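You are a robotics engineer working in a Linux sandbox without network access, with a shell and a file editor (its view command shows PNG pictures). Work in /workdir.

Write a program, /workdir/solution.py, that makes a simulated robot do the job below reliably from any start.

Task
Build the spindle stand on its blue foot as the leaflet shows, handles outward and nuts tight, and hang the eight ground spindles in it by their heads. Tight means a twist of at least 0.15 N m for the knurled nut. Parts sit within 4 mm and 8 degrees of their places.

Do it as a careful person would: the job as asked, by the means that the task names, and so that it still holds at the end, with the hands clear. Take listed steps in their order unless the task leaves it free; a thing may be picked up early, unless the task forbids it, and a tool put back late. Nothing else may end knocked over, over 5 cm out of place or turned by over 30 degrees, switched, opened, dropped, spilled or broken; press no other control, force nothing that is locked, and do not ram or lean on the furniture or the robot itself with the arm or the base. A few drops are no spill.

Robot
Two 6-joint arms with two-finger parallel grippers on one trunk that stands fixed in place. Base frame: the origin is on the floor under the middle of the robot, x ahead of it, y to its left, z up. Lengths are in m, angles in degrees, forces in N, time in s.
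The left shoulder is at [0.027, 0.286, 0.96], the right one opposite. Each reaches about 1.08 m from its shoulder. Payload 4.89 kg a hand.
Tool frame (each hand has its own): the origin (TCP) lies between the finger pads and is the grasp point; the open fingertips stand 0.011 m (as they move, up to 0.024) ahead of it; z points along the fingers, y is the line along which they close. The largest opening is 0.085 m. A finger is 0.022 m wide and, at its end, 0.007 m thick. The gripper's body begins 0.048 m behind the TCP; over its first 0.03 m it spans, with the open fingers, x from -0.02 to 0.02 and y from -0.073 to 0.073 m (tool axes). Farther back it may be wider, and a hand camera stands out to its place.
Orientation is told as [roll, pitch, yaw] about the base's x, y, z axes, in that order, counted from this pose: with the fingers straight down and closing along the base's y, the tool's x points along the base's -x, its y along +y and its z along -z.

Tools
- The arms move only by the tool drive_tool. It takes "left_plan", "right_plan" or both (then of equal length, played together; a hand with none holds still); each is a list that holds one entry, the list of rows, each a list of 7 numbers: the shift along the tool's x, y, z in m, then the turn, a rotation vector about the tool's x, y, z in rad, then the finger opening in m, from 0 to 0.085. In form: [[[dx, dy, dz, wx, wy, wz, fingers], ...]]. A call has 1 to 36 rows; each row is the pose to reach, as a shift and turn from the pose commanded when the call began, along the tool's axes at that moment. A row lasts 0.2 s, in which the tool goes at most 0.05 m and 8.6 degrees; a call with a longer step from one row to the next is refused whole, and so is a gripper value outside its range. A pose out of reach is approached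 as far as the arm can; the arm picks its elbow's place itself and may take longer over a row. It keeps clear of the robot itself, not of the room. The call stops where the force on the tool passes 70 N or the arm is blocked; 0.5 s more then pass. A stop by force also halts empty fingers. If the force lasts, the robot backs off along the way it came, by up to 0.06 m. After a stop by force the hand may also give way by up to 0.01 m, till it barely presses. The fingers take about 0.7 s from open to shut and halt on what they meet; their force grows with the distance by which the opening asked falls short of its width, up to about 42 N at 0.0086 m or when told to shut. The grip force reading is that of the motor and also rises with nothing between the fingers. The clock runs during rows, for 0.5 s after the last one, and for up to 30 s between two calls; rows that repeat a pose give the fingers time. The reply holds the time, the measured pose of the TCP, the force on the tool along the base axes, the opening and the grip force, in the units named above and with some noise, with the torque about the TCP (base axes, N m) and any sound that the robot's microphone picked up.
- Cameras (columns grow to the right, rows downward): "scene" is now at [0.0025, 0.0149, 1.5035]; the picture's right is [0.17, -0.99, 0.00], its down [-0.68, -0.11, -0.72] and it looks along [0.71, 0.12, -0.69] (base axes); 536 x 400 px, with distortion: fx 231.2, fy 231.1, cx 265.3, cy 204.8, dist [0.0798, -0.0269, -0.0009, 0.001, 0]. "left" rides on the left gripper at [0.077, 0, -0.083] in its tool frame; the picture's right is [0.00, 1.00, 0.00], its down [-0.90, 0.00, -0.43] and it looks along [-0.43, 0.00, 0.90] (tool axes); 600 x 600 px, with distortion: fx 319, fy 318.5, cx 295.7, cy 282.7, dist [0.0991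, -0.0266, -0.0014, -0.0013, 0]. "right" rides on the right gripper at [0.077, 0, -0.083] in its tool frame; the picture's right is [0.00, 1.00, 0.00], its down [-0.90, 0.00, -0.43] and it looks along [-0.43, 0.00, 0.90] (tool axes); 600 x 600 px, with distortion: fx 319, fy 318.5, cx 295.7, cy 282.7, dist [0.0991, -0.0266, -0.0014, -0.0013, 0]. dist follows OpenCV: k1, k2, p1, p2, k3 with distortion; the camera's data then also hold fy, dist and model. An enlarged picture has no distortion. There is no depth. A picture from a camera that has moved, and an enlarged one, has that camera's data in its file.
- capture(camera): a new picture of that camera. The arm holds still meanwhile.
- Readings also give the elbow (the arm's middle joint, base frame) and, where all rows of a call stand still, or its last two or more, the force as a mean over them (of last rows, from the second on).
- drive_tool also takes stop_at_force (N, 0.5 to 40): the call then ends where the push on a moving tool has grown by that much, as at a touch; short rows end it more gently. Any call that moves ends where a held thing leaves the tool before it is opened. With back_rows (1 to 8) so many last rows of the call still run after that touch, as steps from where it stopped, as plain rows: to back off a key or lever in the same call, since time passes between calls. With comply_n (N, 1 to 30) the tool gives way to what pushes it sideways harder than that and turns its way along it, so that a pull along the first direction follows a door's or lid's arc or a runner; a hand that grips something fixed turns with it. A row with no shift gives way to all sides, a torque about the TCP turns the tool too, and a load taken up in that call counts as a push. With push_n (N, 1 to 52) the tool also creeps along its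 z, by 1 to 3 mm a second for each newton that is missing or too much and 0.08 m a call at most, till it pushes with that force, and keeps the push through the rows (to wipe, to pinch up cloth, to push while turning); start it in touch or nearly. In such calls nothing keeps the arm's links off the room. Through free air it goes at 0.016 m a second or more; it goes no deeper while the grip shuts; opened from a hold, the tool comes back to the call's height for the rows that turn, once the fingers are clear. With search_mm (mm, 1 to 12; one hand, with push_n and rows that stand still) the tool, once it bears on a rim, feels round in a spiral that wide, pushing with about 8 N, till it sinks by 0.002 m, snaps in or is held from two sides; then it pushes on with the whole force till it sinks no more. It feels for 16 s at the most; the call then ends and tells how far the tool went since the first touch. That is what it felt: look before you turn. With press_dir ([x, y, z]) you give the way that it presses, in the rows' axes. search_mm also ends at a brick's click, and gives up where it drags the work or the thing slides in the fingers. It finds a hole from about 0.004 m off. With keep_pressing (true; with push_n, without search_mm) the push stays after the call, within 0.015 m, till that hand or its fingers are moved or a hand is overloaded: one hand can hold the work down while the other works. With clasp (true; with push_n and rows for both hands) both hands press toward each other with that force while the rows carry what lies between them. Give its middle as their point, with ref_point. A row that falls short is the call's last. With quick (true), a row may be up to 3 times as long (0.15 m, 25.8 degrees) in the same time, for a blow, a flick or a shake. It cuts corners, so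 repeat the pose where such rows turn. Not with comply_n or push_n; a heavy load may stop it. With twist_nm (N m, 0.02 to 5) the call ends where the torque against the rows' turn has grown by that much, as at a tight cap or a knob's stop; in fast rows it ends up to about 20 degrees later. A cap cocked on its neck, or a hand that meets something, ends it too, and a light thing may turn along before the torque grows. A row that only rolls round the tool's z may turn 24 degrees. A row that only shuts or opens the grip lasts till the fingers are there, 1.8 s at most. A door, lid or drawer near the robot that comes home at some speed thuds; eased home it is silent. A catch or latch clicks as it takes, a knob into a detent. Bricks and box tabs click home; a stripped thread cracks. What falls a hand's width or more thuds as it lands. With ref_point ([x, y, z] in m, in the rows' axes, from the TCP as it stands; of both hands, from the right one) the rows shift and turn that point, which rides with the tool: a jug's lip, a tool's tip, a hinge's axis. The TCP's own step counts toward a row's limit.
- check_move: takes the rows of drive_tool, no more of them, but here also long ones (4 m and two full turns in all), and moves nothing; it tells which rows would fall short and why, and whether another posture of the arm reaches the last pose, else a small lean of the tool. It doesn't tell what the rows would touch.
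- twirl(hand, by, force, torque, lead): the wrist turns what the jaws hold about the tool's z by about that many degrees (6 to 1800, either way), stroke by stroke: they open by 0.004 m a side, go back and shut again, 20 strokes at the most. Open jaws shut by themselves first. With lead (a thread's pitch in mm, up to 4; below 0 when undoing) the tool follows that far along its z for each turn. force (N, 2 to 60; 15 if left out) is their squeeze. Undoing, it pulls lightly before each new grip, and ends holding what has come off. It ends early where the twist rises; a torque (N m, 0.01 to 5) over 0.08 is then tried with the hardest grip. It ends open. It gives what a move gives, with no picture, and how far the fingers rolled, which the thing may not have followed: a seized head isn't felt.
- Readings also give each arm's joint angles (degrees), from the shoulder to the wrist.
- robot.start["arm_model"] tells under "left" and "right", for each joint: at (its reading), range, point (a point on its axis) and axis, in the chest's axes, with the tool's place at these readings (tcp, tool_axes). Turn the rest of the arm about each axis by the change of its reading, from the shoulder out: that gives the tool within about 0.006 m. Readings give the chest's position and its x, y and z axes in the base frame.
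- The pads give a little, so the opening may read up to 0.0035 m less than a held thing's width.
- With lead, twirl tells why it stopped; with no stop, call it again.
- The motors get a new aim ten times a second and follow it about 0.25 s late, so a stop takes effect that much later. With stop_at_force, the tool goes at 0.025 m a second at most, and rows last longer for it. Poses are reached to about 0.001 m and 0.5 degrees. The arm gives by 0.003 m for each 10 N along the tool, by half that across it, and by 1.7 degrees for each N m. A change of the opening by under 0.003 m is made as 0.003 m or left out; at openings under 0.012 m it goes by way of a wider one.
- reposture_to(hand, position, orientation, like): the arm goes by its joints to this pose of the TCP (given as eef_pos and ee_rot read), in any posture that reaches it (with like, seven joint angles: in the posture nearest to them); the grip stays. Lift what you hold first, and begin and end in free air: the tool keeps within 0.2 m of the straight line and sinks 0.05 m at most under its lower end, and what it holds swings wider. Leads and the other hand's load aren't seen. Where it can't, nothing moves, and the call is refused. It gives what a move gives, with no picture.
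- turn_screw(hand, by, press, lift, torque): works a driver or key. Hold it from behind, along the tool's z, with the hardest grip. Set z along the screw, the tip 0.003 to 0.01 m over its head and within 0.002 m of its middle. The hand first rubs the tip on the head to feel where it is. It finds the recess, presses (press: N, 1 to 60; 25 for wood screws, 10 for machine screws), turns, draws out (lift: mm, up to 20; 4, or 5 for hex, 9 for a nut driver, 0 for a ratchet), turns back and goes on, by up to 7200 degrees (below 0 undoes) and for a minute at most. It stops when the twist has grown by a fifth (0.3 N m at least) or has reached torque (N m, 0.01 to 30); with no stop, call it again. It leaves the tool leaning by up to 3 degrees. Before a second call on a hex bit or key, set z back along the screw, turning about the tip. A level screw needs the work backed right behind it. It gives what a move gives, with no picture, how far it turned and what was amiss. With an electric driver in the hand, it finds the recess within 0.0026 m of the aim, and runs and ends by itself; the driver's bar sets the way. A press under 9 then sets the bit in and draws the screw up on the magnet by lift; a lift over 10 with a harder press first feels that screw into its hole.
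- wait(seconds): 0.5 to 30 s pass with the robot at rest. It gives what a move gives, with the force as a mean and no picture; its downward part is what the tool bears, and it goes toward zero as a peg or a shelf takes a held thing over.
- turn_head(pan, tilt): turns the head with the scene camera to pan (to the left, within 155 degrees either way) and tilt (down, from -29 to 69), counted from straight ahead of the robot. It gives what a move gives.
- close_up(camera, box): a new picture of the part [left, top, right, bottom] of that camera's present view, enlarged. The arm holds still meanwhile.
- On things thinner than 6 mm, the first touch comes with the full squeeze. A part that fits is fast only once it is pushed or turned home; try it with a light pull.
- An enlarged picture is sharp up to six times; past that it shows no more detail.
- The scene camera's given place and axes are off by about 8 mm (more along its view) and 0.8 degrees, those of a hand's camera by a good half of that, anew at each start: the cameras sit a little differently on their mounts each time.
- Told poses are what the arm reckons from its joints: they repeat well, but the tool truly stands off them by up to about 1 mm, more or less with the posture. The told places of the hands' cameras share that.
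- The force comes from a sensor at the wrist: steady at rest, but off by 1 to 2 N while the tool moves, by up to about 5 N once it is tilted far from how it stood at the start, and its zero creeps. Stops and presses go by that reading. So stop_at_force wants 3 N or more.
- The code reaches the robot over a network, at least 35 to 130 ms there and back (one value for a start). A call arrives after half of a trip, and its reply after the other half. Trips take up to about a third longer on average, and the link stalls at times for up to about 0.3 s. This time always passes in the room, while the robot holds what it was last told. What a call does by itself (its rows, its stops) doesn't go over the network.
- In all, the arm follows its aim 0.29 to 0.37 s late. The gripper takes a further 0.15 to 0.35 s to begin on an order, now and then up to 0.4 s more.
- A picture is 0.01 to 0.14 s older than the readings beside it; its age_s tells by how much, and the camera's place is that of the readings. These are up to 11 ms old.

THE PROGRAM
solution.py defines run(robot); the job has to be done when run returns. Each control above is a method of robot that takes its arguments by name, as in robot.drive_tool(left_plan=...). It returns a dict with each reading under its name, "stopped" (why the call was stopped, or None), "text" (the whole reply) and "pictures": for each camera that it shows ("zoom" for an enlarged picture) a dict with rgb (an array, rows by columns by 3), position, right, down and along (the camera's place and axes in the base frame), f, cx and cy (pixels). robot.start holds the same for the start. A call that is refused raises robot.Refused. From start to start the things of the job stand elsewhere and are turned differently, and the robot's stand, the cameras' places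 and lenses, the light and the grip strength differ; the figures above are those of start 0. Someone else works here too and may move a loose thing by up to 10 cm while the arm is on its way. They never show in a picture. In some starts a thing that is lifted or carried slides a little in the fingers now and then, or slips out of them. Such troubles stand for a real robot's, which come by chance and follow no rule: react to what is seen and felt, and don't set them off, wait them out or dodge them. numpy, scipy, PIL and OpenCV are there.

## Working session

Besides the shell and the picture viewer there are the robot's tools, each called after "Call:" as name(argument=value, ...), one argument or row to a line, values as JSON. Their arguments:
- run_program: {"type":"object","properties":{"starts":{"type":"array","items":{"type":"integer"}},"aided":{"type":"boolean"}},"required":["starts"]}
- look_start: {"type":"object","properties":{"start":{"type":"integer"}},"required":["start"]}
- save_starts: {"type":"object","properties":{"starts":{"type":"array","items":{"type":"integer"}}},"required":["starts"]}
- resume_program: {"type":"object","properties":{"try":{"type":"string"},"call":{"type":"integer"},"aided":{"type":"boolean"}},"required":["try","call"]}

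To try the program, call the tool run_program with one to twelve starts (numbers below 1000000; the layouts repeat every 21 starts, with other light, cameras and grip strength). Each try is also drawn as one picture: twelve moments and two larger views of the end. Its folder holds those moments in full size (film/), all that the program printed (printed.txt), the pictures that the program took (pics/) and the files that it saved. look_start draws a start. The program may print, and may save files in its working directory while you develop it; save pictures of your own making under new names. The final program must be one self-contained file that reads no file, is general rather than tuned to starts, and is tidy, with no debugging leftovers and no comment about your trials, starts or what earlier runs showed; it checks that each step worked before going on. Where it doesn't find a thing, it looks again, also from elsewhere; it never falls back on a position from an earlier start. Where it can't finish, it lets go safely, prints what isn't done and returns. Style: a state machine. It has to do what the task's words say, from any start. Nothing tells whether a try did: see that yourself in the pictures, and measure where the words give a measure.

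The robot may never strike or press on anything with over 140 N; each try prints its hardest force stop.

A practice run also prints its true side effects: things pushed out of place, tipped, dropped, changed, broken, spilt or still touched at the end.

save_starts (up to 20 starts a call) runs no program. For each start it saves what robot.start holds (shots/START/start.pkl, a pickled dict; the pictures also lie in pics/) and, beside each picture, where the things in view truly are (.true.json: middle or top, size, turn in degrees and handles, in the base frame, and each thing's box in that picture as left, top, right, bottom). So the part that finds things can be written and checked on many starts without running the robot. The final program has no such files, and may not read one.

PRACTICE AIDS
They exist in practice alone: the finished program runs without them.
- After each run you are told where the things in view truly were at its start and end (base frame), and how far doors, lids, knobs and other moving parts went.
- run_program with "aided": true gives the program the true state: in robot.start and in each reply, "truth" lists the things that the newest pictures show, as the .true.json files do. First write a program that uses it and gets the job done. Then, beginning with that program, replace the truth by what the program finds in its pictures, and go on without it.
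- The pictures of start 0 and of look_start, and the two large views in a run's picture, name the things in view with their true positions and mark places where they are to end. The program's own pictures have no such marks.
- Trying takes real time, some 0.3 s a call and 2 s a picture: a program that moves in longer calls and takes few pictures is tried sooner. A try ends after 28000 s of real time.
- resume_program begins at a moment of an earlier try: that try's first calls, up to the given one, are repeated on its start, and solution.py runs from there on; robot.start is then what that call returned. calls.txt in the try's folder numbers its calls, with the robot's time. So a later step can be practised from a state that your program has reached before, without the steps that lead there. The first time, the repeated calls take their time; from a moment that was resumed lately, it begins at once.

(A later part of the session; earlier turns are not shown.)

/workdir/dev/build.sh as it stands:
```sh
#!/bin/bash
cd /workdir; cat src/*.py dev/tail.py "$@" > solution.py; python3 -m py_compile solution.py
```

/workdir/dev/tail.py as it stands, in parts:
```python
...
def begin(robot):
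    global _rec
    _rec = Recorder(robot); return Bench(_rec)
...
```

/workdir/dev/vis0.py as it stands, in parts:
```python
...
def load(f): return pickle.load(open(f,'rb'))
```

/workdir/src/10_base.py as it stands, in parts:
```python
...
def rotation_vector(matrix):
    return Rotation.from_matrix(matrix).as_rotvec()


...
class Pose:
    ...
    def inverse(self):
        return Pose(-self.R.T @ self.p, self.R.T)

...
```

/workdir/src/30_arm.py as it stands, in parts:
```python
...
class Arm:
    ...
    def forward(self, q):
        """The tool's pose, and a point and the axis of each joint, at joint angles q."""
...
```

View /workdir/pics/m.png

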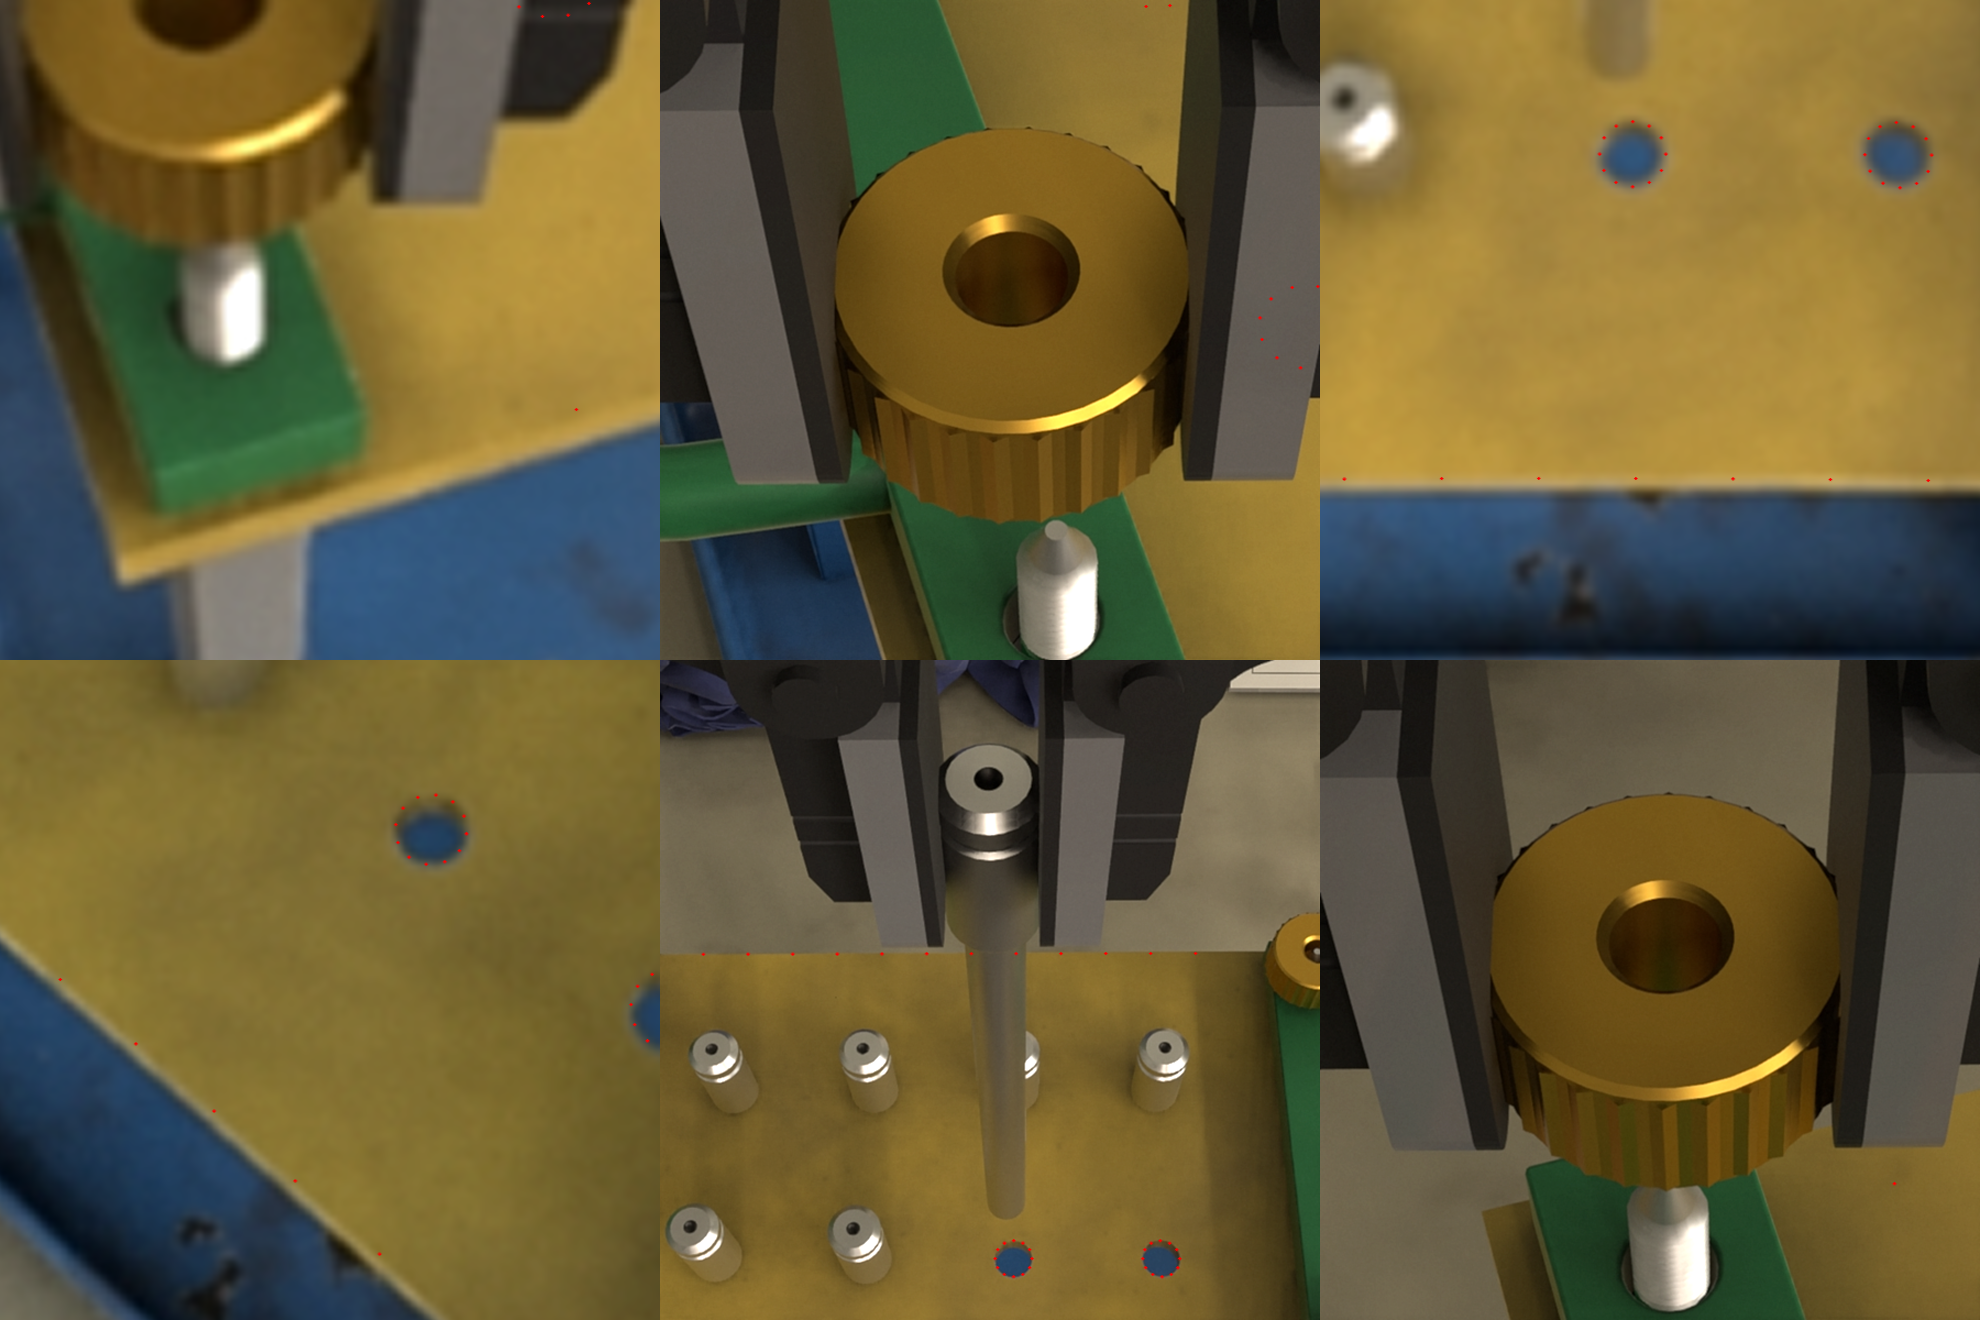

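```bash
cd /workdir && cat > dev/e6.py <<'EOF'
def run(robot):
    b=begin(robot); R=b.right
    out=[]
    def rows(qs):
        o=R.pose; back=o.inverse(); rs=[]
        for q in qs:
            p=R.forward(q)[0]; rs.append([float(v) for v in (*back(p.p),*rotation_vector(back.R@p.R),0.085)])
        return rs
    q0=R.joints
    first=True
    for q4 in (100,130,160,190,230):
      for q6 in (-160,-110,-60,0,60,110,160):
        for ends in ((90,168),(90,12)):
            a=np.radians([15,30,80,q4,90,q6])
            qs=[q0+(a-q0)*t for t in np.linspace(0,1,9)[1:]]+[np.r_[a[:4],np.radians(v),a[5]] for v in np.linspace(*ends,27)[1:]]
            try:
                r=robot.check_move(right_plan=[rows(qs)])
            except robot.Refused as e:
                print('refused',e); continue
            if first: print({k:v for k,v in r.items() if k!='pictures'}); first=False
            out.append((q4,q6,ends,np.array(qs),{k:v for k,v in r.items() if k!='pictures'}))
    pickle.dump(out,open('cm.pkl','wb'))
EOF
dev/build.sh dev/e6.py
```

```text
(no output)
```

Call:
run_program(
  starts=[2],
  aided=true,
)

```text
start 2: the program ran to its end; ended at 5 s after 70 calls; force stops 0; side effects: none; picture: runs/020_start2/film.png
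truly, at the start (base frame, m): stand foot middle [0.805, 0.167, 0.757], turned 117.0 degrees; hole plate middle [0.881, 0.471, 0.775], turned -90.0 degrees; lifting handle middle [0.695, 0.621, 0.753], turned 175.0 degrees; lifting handle middle [0.726, 0.401, 0.754], turned -90.0 degrees; stand leg middle [0.794, -0.057, 0.83], turned -93.0 degrees; stand leg middle [0.792, -0.116, 0.83], turned -93.0 degrees; stand leg middle [0.789, -0.176, 0.83], turned -93.0 degrees; stand leg middle [0.786, -0.236, 0.83], turned -93.0 degrees; ground spindle middle [0.915, -0.04, 0.772], turned -93.0 degrees; ground spindle middle [0.914, -0.072, 0.772], turned -93.0 degrees; ground spindle middle [0.912, -0.104, 0.772], turned -93.0 degrees; ground spindle middle [0.911, -0.136, 0.772], turned -93.0 degrees; ground spindle middle [0.909, -0.168, 0.772], turned -93.0 degrees; ground spindle middle [0.908, -0.2, 0.772], turned -93.0 degrees; ground spindle middle [0.906, -0.232, 0.772], turned -93.0 degrees; ground spindle middle [0.905, -0.264, 0.772], turned -93.0 degrees
truly, at the end (base frame, m): stand foot middle [0.805, 0.167, 0.757], turned 117.0 degrees; hole plate middle [0.881, 0.471, 0.775], turned -90.0 degrees; lifting handle middle [0.695, 0.621, 0.753], turned 175.0 degrees; lifting handle middle [0.726, 0.401, 0.754], turned -90.0 degrees; stand leg middle [0.794, -0.057, 0.83], turned -93.0 degrees; stand leg middle [0.792, -0.116, 0.83], turned -93.0 degrees; stand leg middle [0.789, -0.176, 0.83], turned -93.0 degrees; stand leg middle [0.786, -0.236, 0.83], turned -93.0 degrees; ground spindle middle [0.915, -0.04, 0.772], turned -93.0 degrees; ground spindle middle [0.914, -0.072, 0.772], turned -93.0 degrees; ground spindle middle [0.912, -0.104,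 0.772], turned -93.0 degrees; ground spindle middle [0.911, -0.136, 0.772], turned -93.0 degrees; ground spindle middle [0.909, -0.168, 0.772], turned -93.0 degrees; ground spindle middle [0.908, -0.2, 0.772], turned -93.0 degrees; ground spindle middle [0.906, -0.232, 0.772], turned -93.0 degrees; ground spindle middle [0.905, -0.264, 0.772], turned -93.0 degrees
row 26, 27, 28, 29, 30, 31, 32, 33, 34 (row 26: joint 6 at its end (1 is at the shoulder); short by 0.001 m and 17.0 degrees; another posture of the arm reaches the last pose)', 'truth': [{'name': 'stand foot', 'centre': [0.805, 0.167, 0.757], 'size': [0.25, 0.16, 0.034], 'yaw': 117.0, 'tilt': 0, 'foot_top_z': [0.74, 0.774]}, {'name': 'hole plate', 'centre': [0.881, 0.471, 0.775], 'size': [0.216, 0.128, 0.006], 'yaw': -90.0, 'tilt': 0, 'foot_top_z': [0.772, 0.778]}, {'name': 'lifting handle', 'centre': [0.695, 0.621, 0.753], 'size': [0.05, 0.124, 0.011], 'yaw': 175.0, 'tilt': 8, 'foot_top_z': [0.739, 0.767]}, {'name': 'lifting handle', 'centre': [0.726, 0.401, 0.754], 'size': [0.05, 0.124, 0.011], 'yaw': -90.0, 'tilt': 0, 'foot_top_z': [0.749, 0.76]}, {'name': 'stand leg', 'centre': [0.794, -0.057, 0.83], 'size': [0.012, 0.012, 0.16], 'yaw': -93.0, 'tilt': 0, 'foot_top_z': [0.75, 0.91]}, {'name': 'stand leg', 'centre': [0.792, -0.116, 0.83], 'size': [0.012, 0.012, 0.16], 'yaw': -93.0, 'tilt': 0, 'foot_top_z': [0.75, 0.91]}, {'name': 'stand leg', 'centre': [0.789, -0.176, 0.83], 'size': [0.012, 0.012, 0.16], 'yaw': -93.0, 'tilt': 0, 'foot_top_z': [0.75, 0.91]}, {'name': 'stand leg', 'centre': [0.786, -0.236, 0.83], 'size': [0.012, 0.012, 0.16], 'yaw': -93.0, 'tilt': 0, 'foot_top_z': [0.75, 0.91]}, {'name': 'ground spindle', 'centre': [0.915, -0.04, 0.772], 'size': [0.012, 0.012, 0.14], 'yaw': -93.0, 'tilt': 90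, 'foot_top_z': [0.766, 0.778]}, {'name': 'ground spindle', 'centre': [0.914, -0.072, 0.772], 'size': [0.012, 0.012, 0.14], 'yaw': -93.0, 'tilt': 90, 'foot_top_z': [0.766, 0.778]}, {'name': 'ground spindle', 'centre': [0.912, -0.104, 0.772], 'size': [0.012, 0.012, 0.14], 'yaw': -93.0, 'tilt': 90, 'foot_top_z': [0.766, 0.778]}, {'name': 'ground spindle', 'centre': [0.911, -0.136, 0.772], 'size': [0.012, 0.012, 0.14], 'yaw': -93.0, 'tilt': 90, 'foot_top_z': [0.766, 0.778]}, {'name': 'ground spindle', 'centre': [0.909, -0.168, 0.772], 'size': [0.012, 0.012, 0.14], 'yaw': -93.0, 'tilt': 90, 'foot_top_z': [0.766, 0.778]}, {'name': 'ground spindle', 'centre': [0.908, -0.2, 0.772], 'size': [0.012, 0.012, 0.14], 'yaw': -93.0, 'tilt': 90, 'foot_top_z': [0.766, 0.778]}, {'name': 'ground spindle', 'centre': [0.906, -0.232, 0.772], 'size': [0.012, 0.012, 0.14], 'yaw': -93.0, 'tilt': 90, 'foot_top_z': [0.766, 0.778]}, {'name': 'ground spindle', 'centre': [0.905, -0.264, 0.772], 'size': [0.012, 0.012, 0.14], 'yaw': -93.0, 'tilt': 90, 'foot_top_z': [0.766, 0.778]}]}
```

```bash
cd /workdir && cat > dev/t.py <<'EOF'
import pickle
for q4,q6,ends,qs,r in pickle.load(open('/workdir/runs/020_start2/cm.pkl','rb')): print(q4,q6,ends,r['text'][:230].replace('\n',' | '))
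EOF
python3 dev/t.py
```

```text
100 -160 (90, 168) right hand would fall short: row 26, 27, 28, 29, 30, 31, 32, 33, 34 (row 26: joint 6 at its end (1 is at the shoulder); short by 0.001 m and 17.0 degrees; another posture of the arm reaches the last pose)
100 -160 (90, 12) every row is in reach
100 -110 (90, 168) right hand would fall short: row 28, 29, 30, 31, 32, 33, 34 (row 28: the arm would meet the robot's body; short by 0.012 m and 3.0 degrees; no clear posture reaches the last pose from here; it does with the tool turned by [-3.0, -
100 -110 (90, 12) every row is in reach
100 -60 (90, 168) right hand would fall short: row 34 (row 34: the arm would meet the robot's body; short by 0.008 m and 2.0 degrees; no clear posture reaches the last pose from here; it does with the tool turned by [-14.0, -2.0, -5.0] degrees abou
100 -60 (90, 12) every row is in reach
100 0 (90, 168) every row is in reach
100 0 (90, 12) every row is in reach
100 60 (90, 168) right hand would fall short: row 28, 29, 30, 31, 32, 33, 34 (row 28: the arm would meet the robot's body; short by 0.013 m and 3.0 degrees; no clear posture reaches the last pose from here; it does with the tool turned by [10.0, 0
100 60 (90, 12) every row is in reach
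100 110 (90, 168) right hand would fall short: row 32, 33, 34 (row 32: the arm would meet the robot's body; short by 0.004 m and 1.0 degrees; no clear posture reaches the last pose from here; it does with the tool turned by [2.0, 4.0, -14.0] degree
100 110 (90, 12) every row is in reach
100 160 (90, 168) every row is in reach
100 160 (90, 12) every row is in reach
130 -160 (90, 168) every row is in reach
130 -160 (90, 12) right hand would fall short: row 18, 19, 20, 21, 22, 23, 24, 25, 26, 27, 28, 29, 30, 31, 32, 33, 34 (row 18: joint 6 at its end (1 is at the shoulder); short by 0.003 m and 21.0 degrees; another posture of the arm reaches the last
130 -110 (90, 168) right hand would fall short: row 27, 28, 29, 30, 31, 32, 33, 34 (row 27: the arm would meet the robot's body; short by 0.005 m and 1.0 degrees; no clear posture reaches the last pose from here; it does with the tool turned by [1.0
130 -110 (90, 12) every row is in reach
130 -60 (90, 168) right hand would fall short: row 34 (row 34: the arm would meet the robot's body; short by 0.014 m and 3.0 degrees; no clear posture reaches the last pose from here; it does with the tool turned by [0.0, 3.0, -15.0] degrees about 
130 -60 (90, 12) every row is in reach
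130 0 (90, 168) every row is in reach
130 0 (90, 12) every row is in reach
130 60 (90, 168) right hand would fall short: row 27, 28, 29, 30, 31, 32, 33, 34 (row 27: the arm would meet the robot's body; short by 0.006 m and 1.0 degrees; no clear posture reaches the last pose from here; it does with the tool turned by [-3.
130 60 (90, 12) every row is in reach
130 110 (90, 168) right hand would fall short: row 32, 33, 34 (row 32: the arm would meet the robot's body; short by 0.01 m and 2.0 degrees; no clear posture reaches the last pose from here; it does with the tool turned by [8.0, 5.0, -11.0] degrees
130 110 (90, 12) every row is in reach
130 160 (90, 168) every row is in reach
130 160 (90, 12) every row is in reach
160 -160 (90, 168) every row is in reach
160 -160 (90, 12) right hand would fall short: row 12, 13, 14, 15, 16, 17, 18, 19, 20, 21, 22, 23, 24, 25, 26, 27, 28, 29, 30, 31, 32, 33, 34 (row 12: joint 3 at its end (1 is at the shoulder); short by 0.008 m and 217.0 degrees; another posture of
160 -110 (90, 168) right hand would fall short: row 27, 28, 29, 30, 31, 32, 33, 34 (row 27: the arm would meet the robot's body; short by 0.004 m and 1.0 degrees; no clear posture reaches the last pose from here; it does with the tool turned by [6.0
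160 -110 (90, 12) every row is in reach
160 -60 (90, 168) right hand would fall short: row 34 (row 34: the arm would meet the robot's body; short by 0.013 m and 3.0 degrees; no clear posture reaches the last pose from here; it does with the tool turned by [7.0, 5.0, -12.0] degrees about 
160 -60 (90, 12) every row is in reach
160 0 (90, 168) every row is in reach
160 0 (90, 12) every row is in reach
160 60 (90, 168) right hand would fall short: row 28, 29, 30, 31, 32, 33, 34 (row 28: the arm would meet the robot's body; short by 0.015 m and 4.0 degrees; no clear posture reaches the last pose from here; it does with the tool turned by [4.0, 4.
160 60 (90, 12) every row is in reach
160 110 (90, 168) right hand would fall short: row 32, 33, 34 (row 32: the arm would meet the robot's body; short by 0.011 m and 3.0 degrees; no clear posture reaches the last pose from here; it does with the tool turned by [13.0, 6.0, -5.0] degree
160 110 (90, 12) every row is in reach
160 160 (90, 168) right hand would fall short: row 31, 32, 33, 34 (row 31: joint 3 at its end (1 is at the shoulder); short by 0.006 m and 167.0 degrees; another posture of the arm reaches the last pose)
160 160 (90, 12) every row is in reach
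190 -160 (90, 168) every row is in reach
190 -160 (90, 12) right hand would fall short: row 10 (row 10: joint 3 at its end (1 is at the shoulder); short by 0.009 m and 252.0 degrees; another posture of the arm reaches the last pose)
190 -110 (90, 168) right hand would fall short: row 28, 29, 30, 31, 32, 33, 34 (row 28: the arm would meet the robot's body; short by 0.008 m and 2.0 degrees; no clear posture reaches the last pose from here; it does with the tool turned by [-13.0, 
190 -110 (90, 12) right hand would fall short: row 30 (row 30: joint 3 at its end (1 is at the shoulder); short by 0.007 m and 204.0 degrees; another posture of the arm reaches the last pose)
190 -60 (90, 168) right hand would fall short: row 34 (row 34: the arm would meet the robot's body; short by 0.006 m and 1.0 degrees; no clear posture reaches the last pose from here; it does with the tool turned by [4.0, 3.0, -14.0] degrees about 
190 -60 (90, 12) every row is in reach
190 0 (90, 168) every row is in reach
190 0 (90, 12) every row is in reach
190 60 (90, 168) right hand would fall short: row 28, 29, 30, 31, 32, 33, 34 (row 28: the arm would meet the robot's body; short by 0.005 m and 1.0 degrees; no clear posture reaches the last pose from here; it does with the tool turned by [10.0, 6
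190 60 (90, 12) every row is in reach
190 110 (90, 168) right hand would fall short: row 32, 33, 34 (row 32: the arm would meet the robot's body; short by 0.004 m and 1.0 degrees; no clear posture reaches the last pose from here; it does with the tool turned by [13.0, 7.0, 3.0] degrees
190 110 (90, 12) every row is in reach
190 160 (90, 168) right hand would fall short: row 22 (row 22: joint 3 at its end (1 is at the shoulder); short by 0.007 m and 202.0 degrees; another posture of the arm reaches the last pose)
190 160 (90, 12) every row is in reach
230 -160 (90, 168) right hand would fall short: row 29, 30, 31, 32, 33, 34 (row 29: the arm would meet the robot's body; short by 0.006 m and 1.0 degrees; no clear posture reaches the last pose from here; it does with the tool turned by [-13.0, -7.0
230 -160 (90, 12) right hand would fall short: row 9 (row 9: the arm would meet the robot's body; short by 0.011 m and 303.0 degrees; another posture of the arm reaches the last pose)
230 -110 (90, 168) right hand would fall short: row 29, 30, 31, 32, 33, 34 (row 29: the arm would meet the robot's body; short by 0.008 m and 2.0 degrees; no clear posture reaches the last pose from here; it does with the tool turned by [-7.0, -5.0,
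230 -110 (90, 12) right hand would fall short: row 20 (row 20: joint 3 at its end (1 is at the shoulder); short by 0.008 m and 225.0 degrees; another posture of the arm reaches the last pose)
230 -60 (90, 168) every row is in reach
230 -60 (90, 12) right hand would fall short: row 33, 34 (row 33: joint 3 at its end (1 is at the shoulder); short by 0.006 m and 186.0 degrees; another posture of the arm reaches the last pose)
230 0 (90, 168) right hand would fall short: row 31, 32, 33, 34 (row 31: the arm would meet the robot's body; short by 0.014 m and 3.0 degrees; no clear posture reaches the last pose from here; it does with the tool turned by [3.0, 3.0, 14.0] deg
230 0 (90, 12) every row is in reach
230 60 (90, 168) right hand would fall short: row 29, 30, 31, 32, 33, 34 (row 29: the arm would meet the robot's body; short by 0.01 m and 2.0 degrees; no clear posture reaches the last pose from here; it does with the tool turned by [14.0, 6.0, 0
230 60 (90, 12) every row is in reach
230 110 (90, 168) right hand would fall short: row 27, 28, 29, 30, 31, 32, 33, 34 (row 27: joint 3 at its end (1 is at the shoulder); short by 0.006 m and 184.0 degrees; no clear posture reaches the last pose from here; it does with the tool turned
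230 110 (90, 12) every row is in reach
230 160 (90, 168) right hand would fall short: row 15 (row 15: joint 3 at its end (1 is at the shoulder); short by 0.008 m and 222.0 degrees; another posture of the arm reaches the last pose)
230 160 (90, 12) every row is in reach
```

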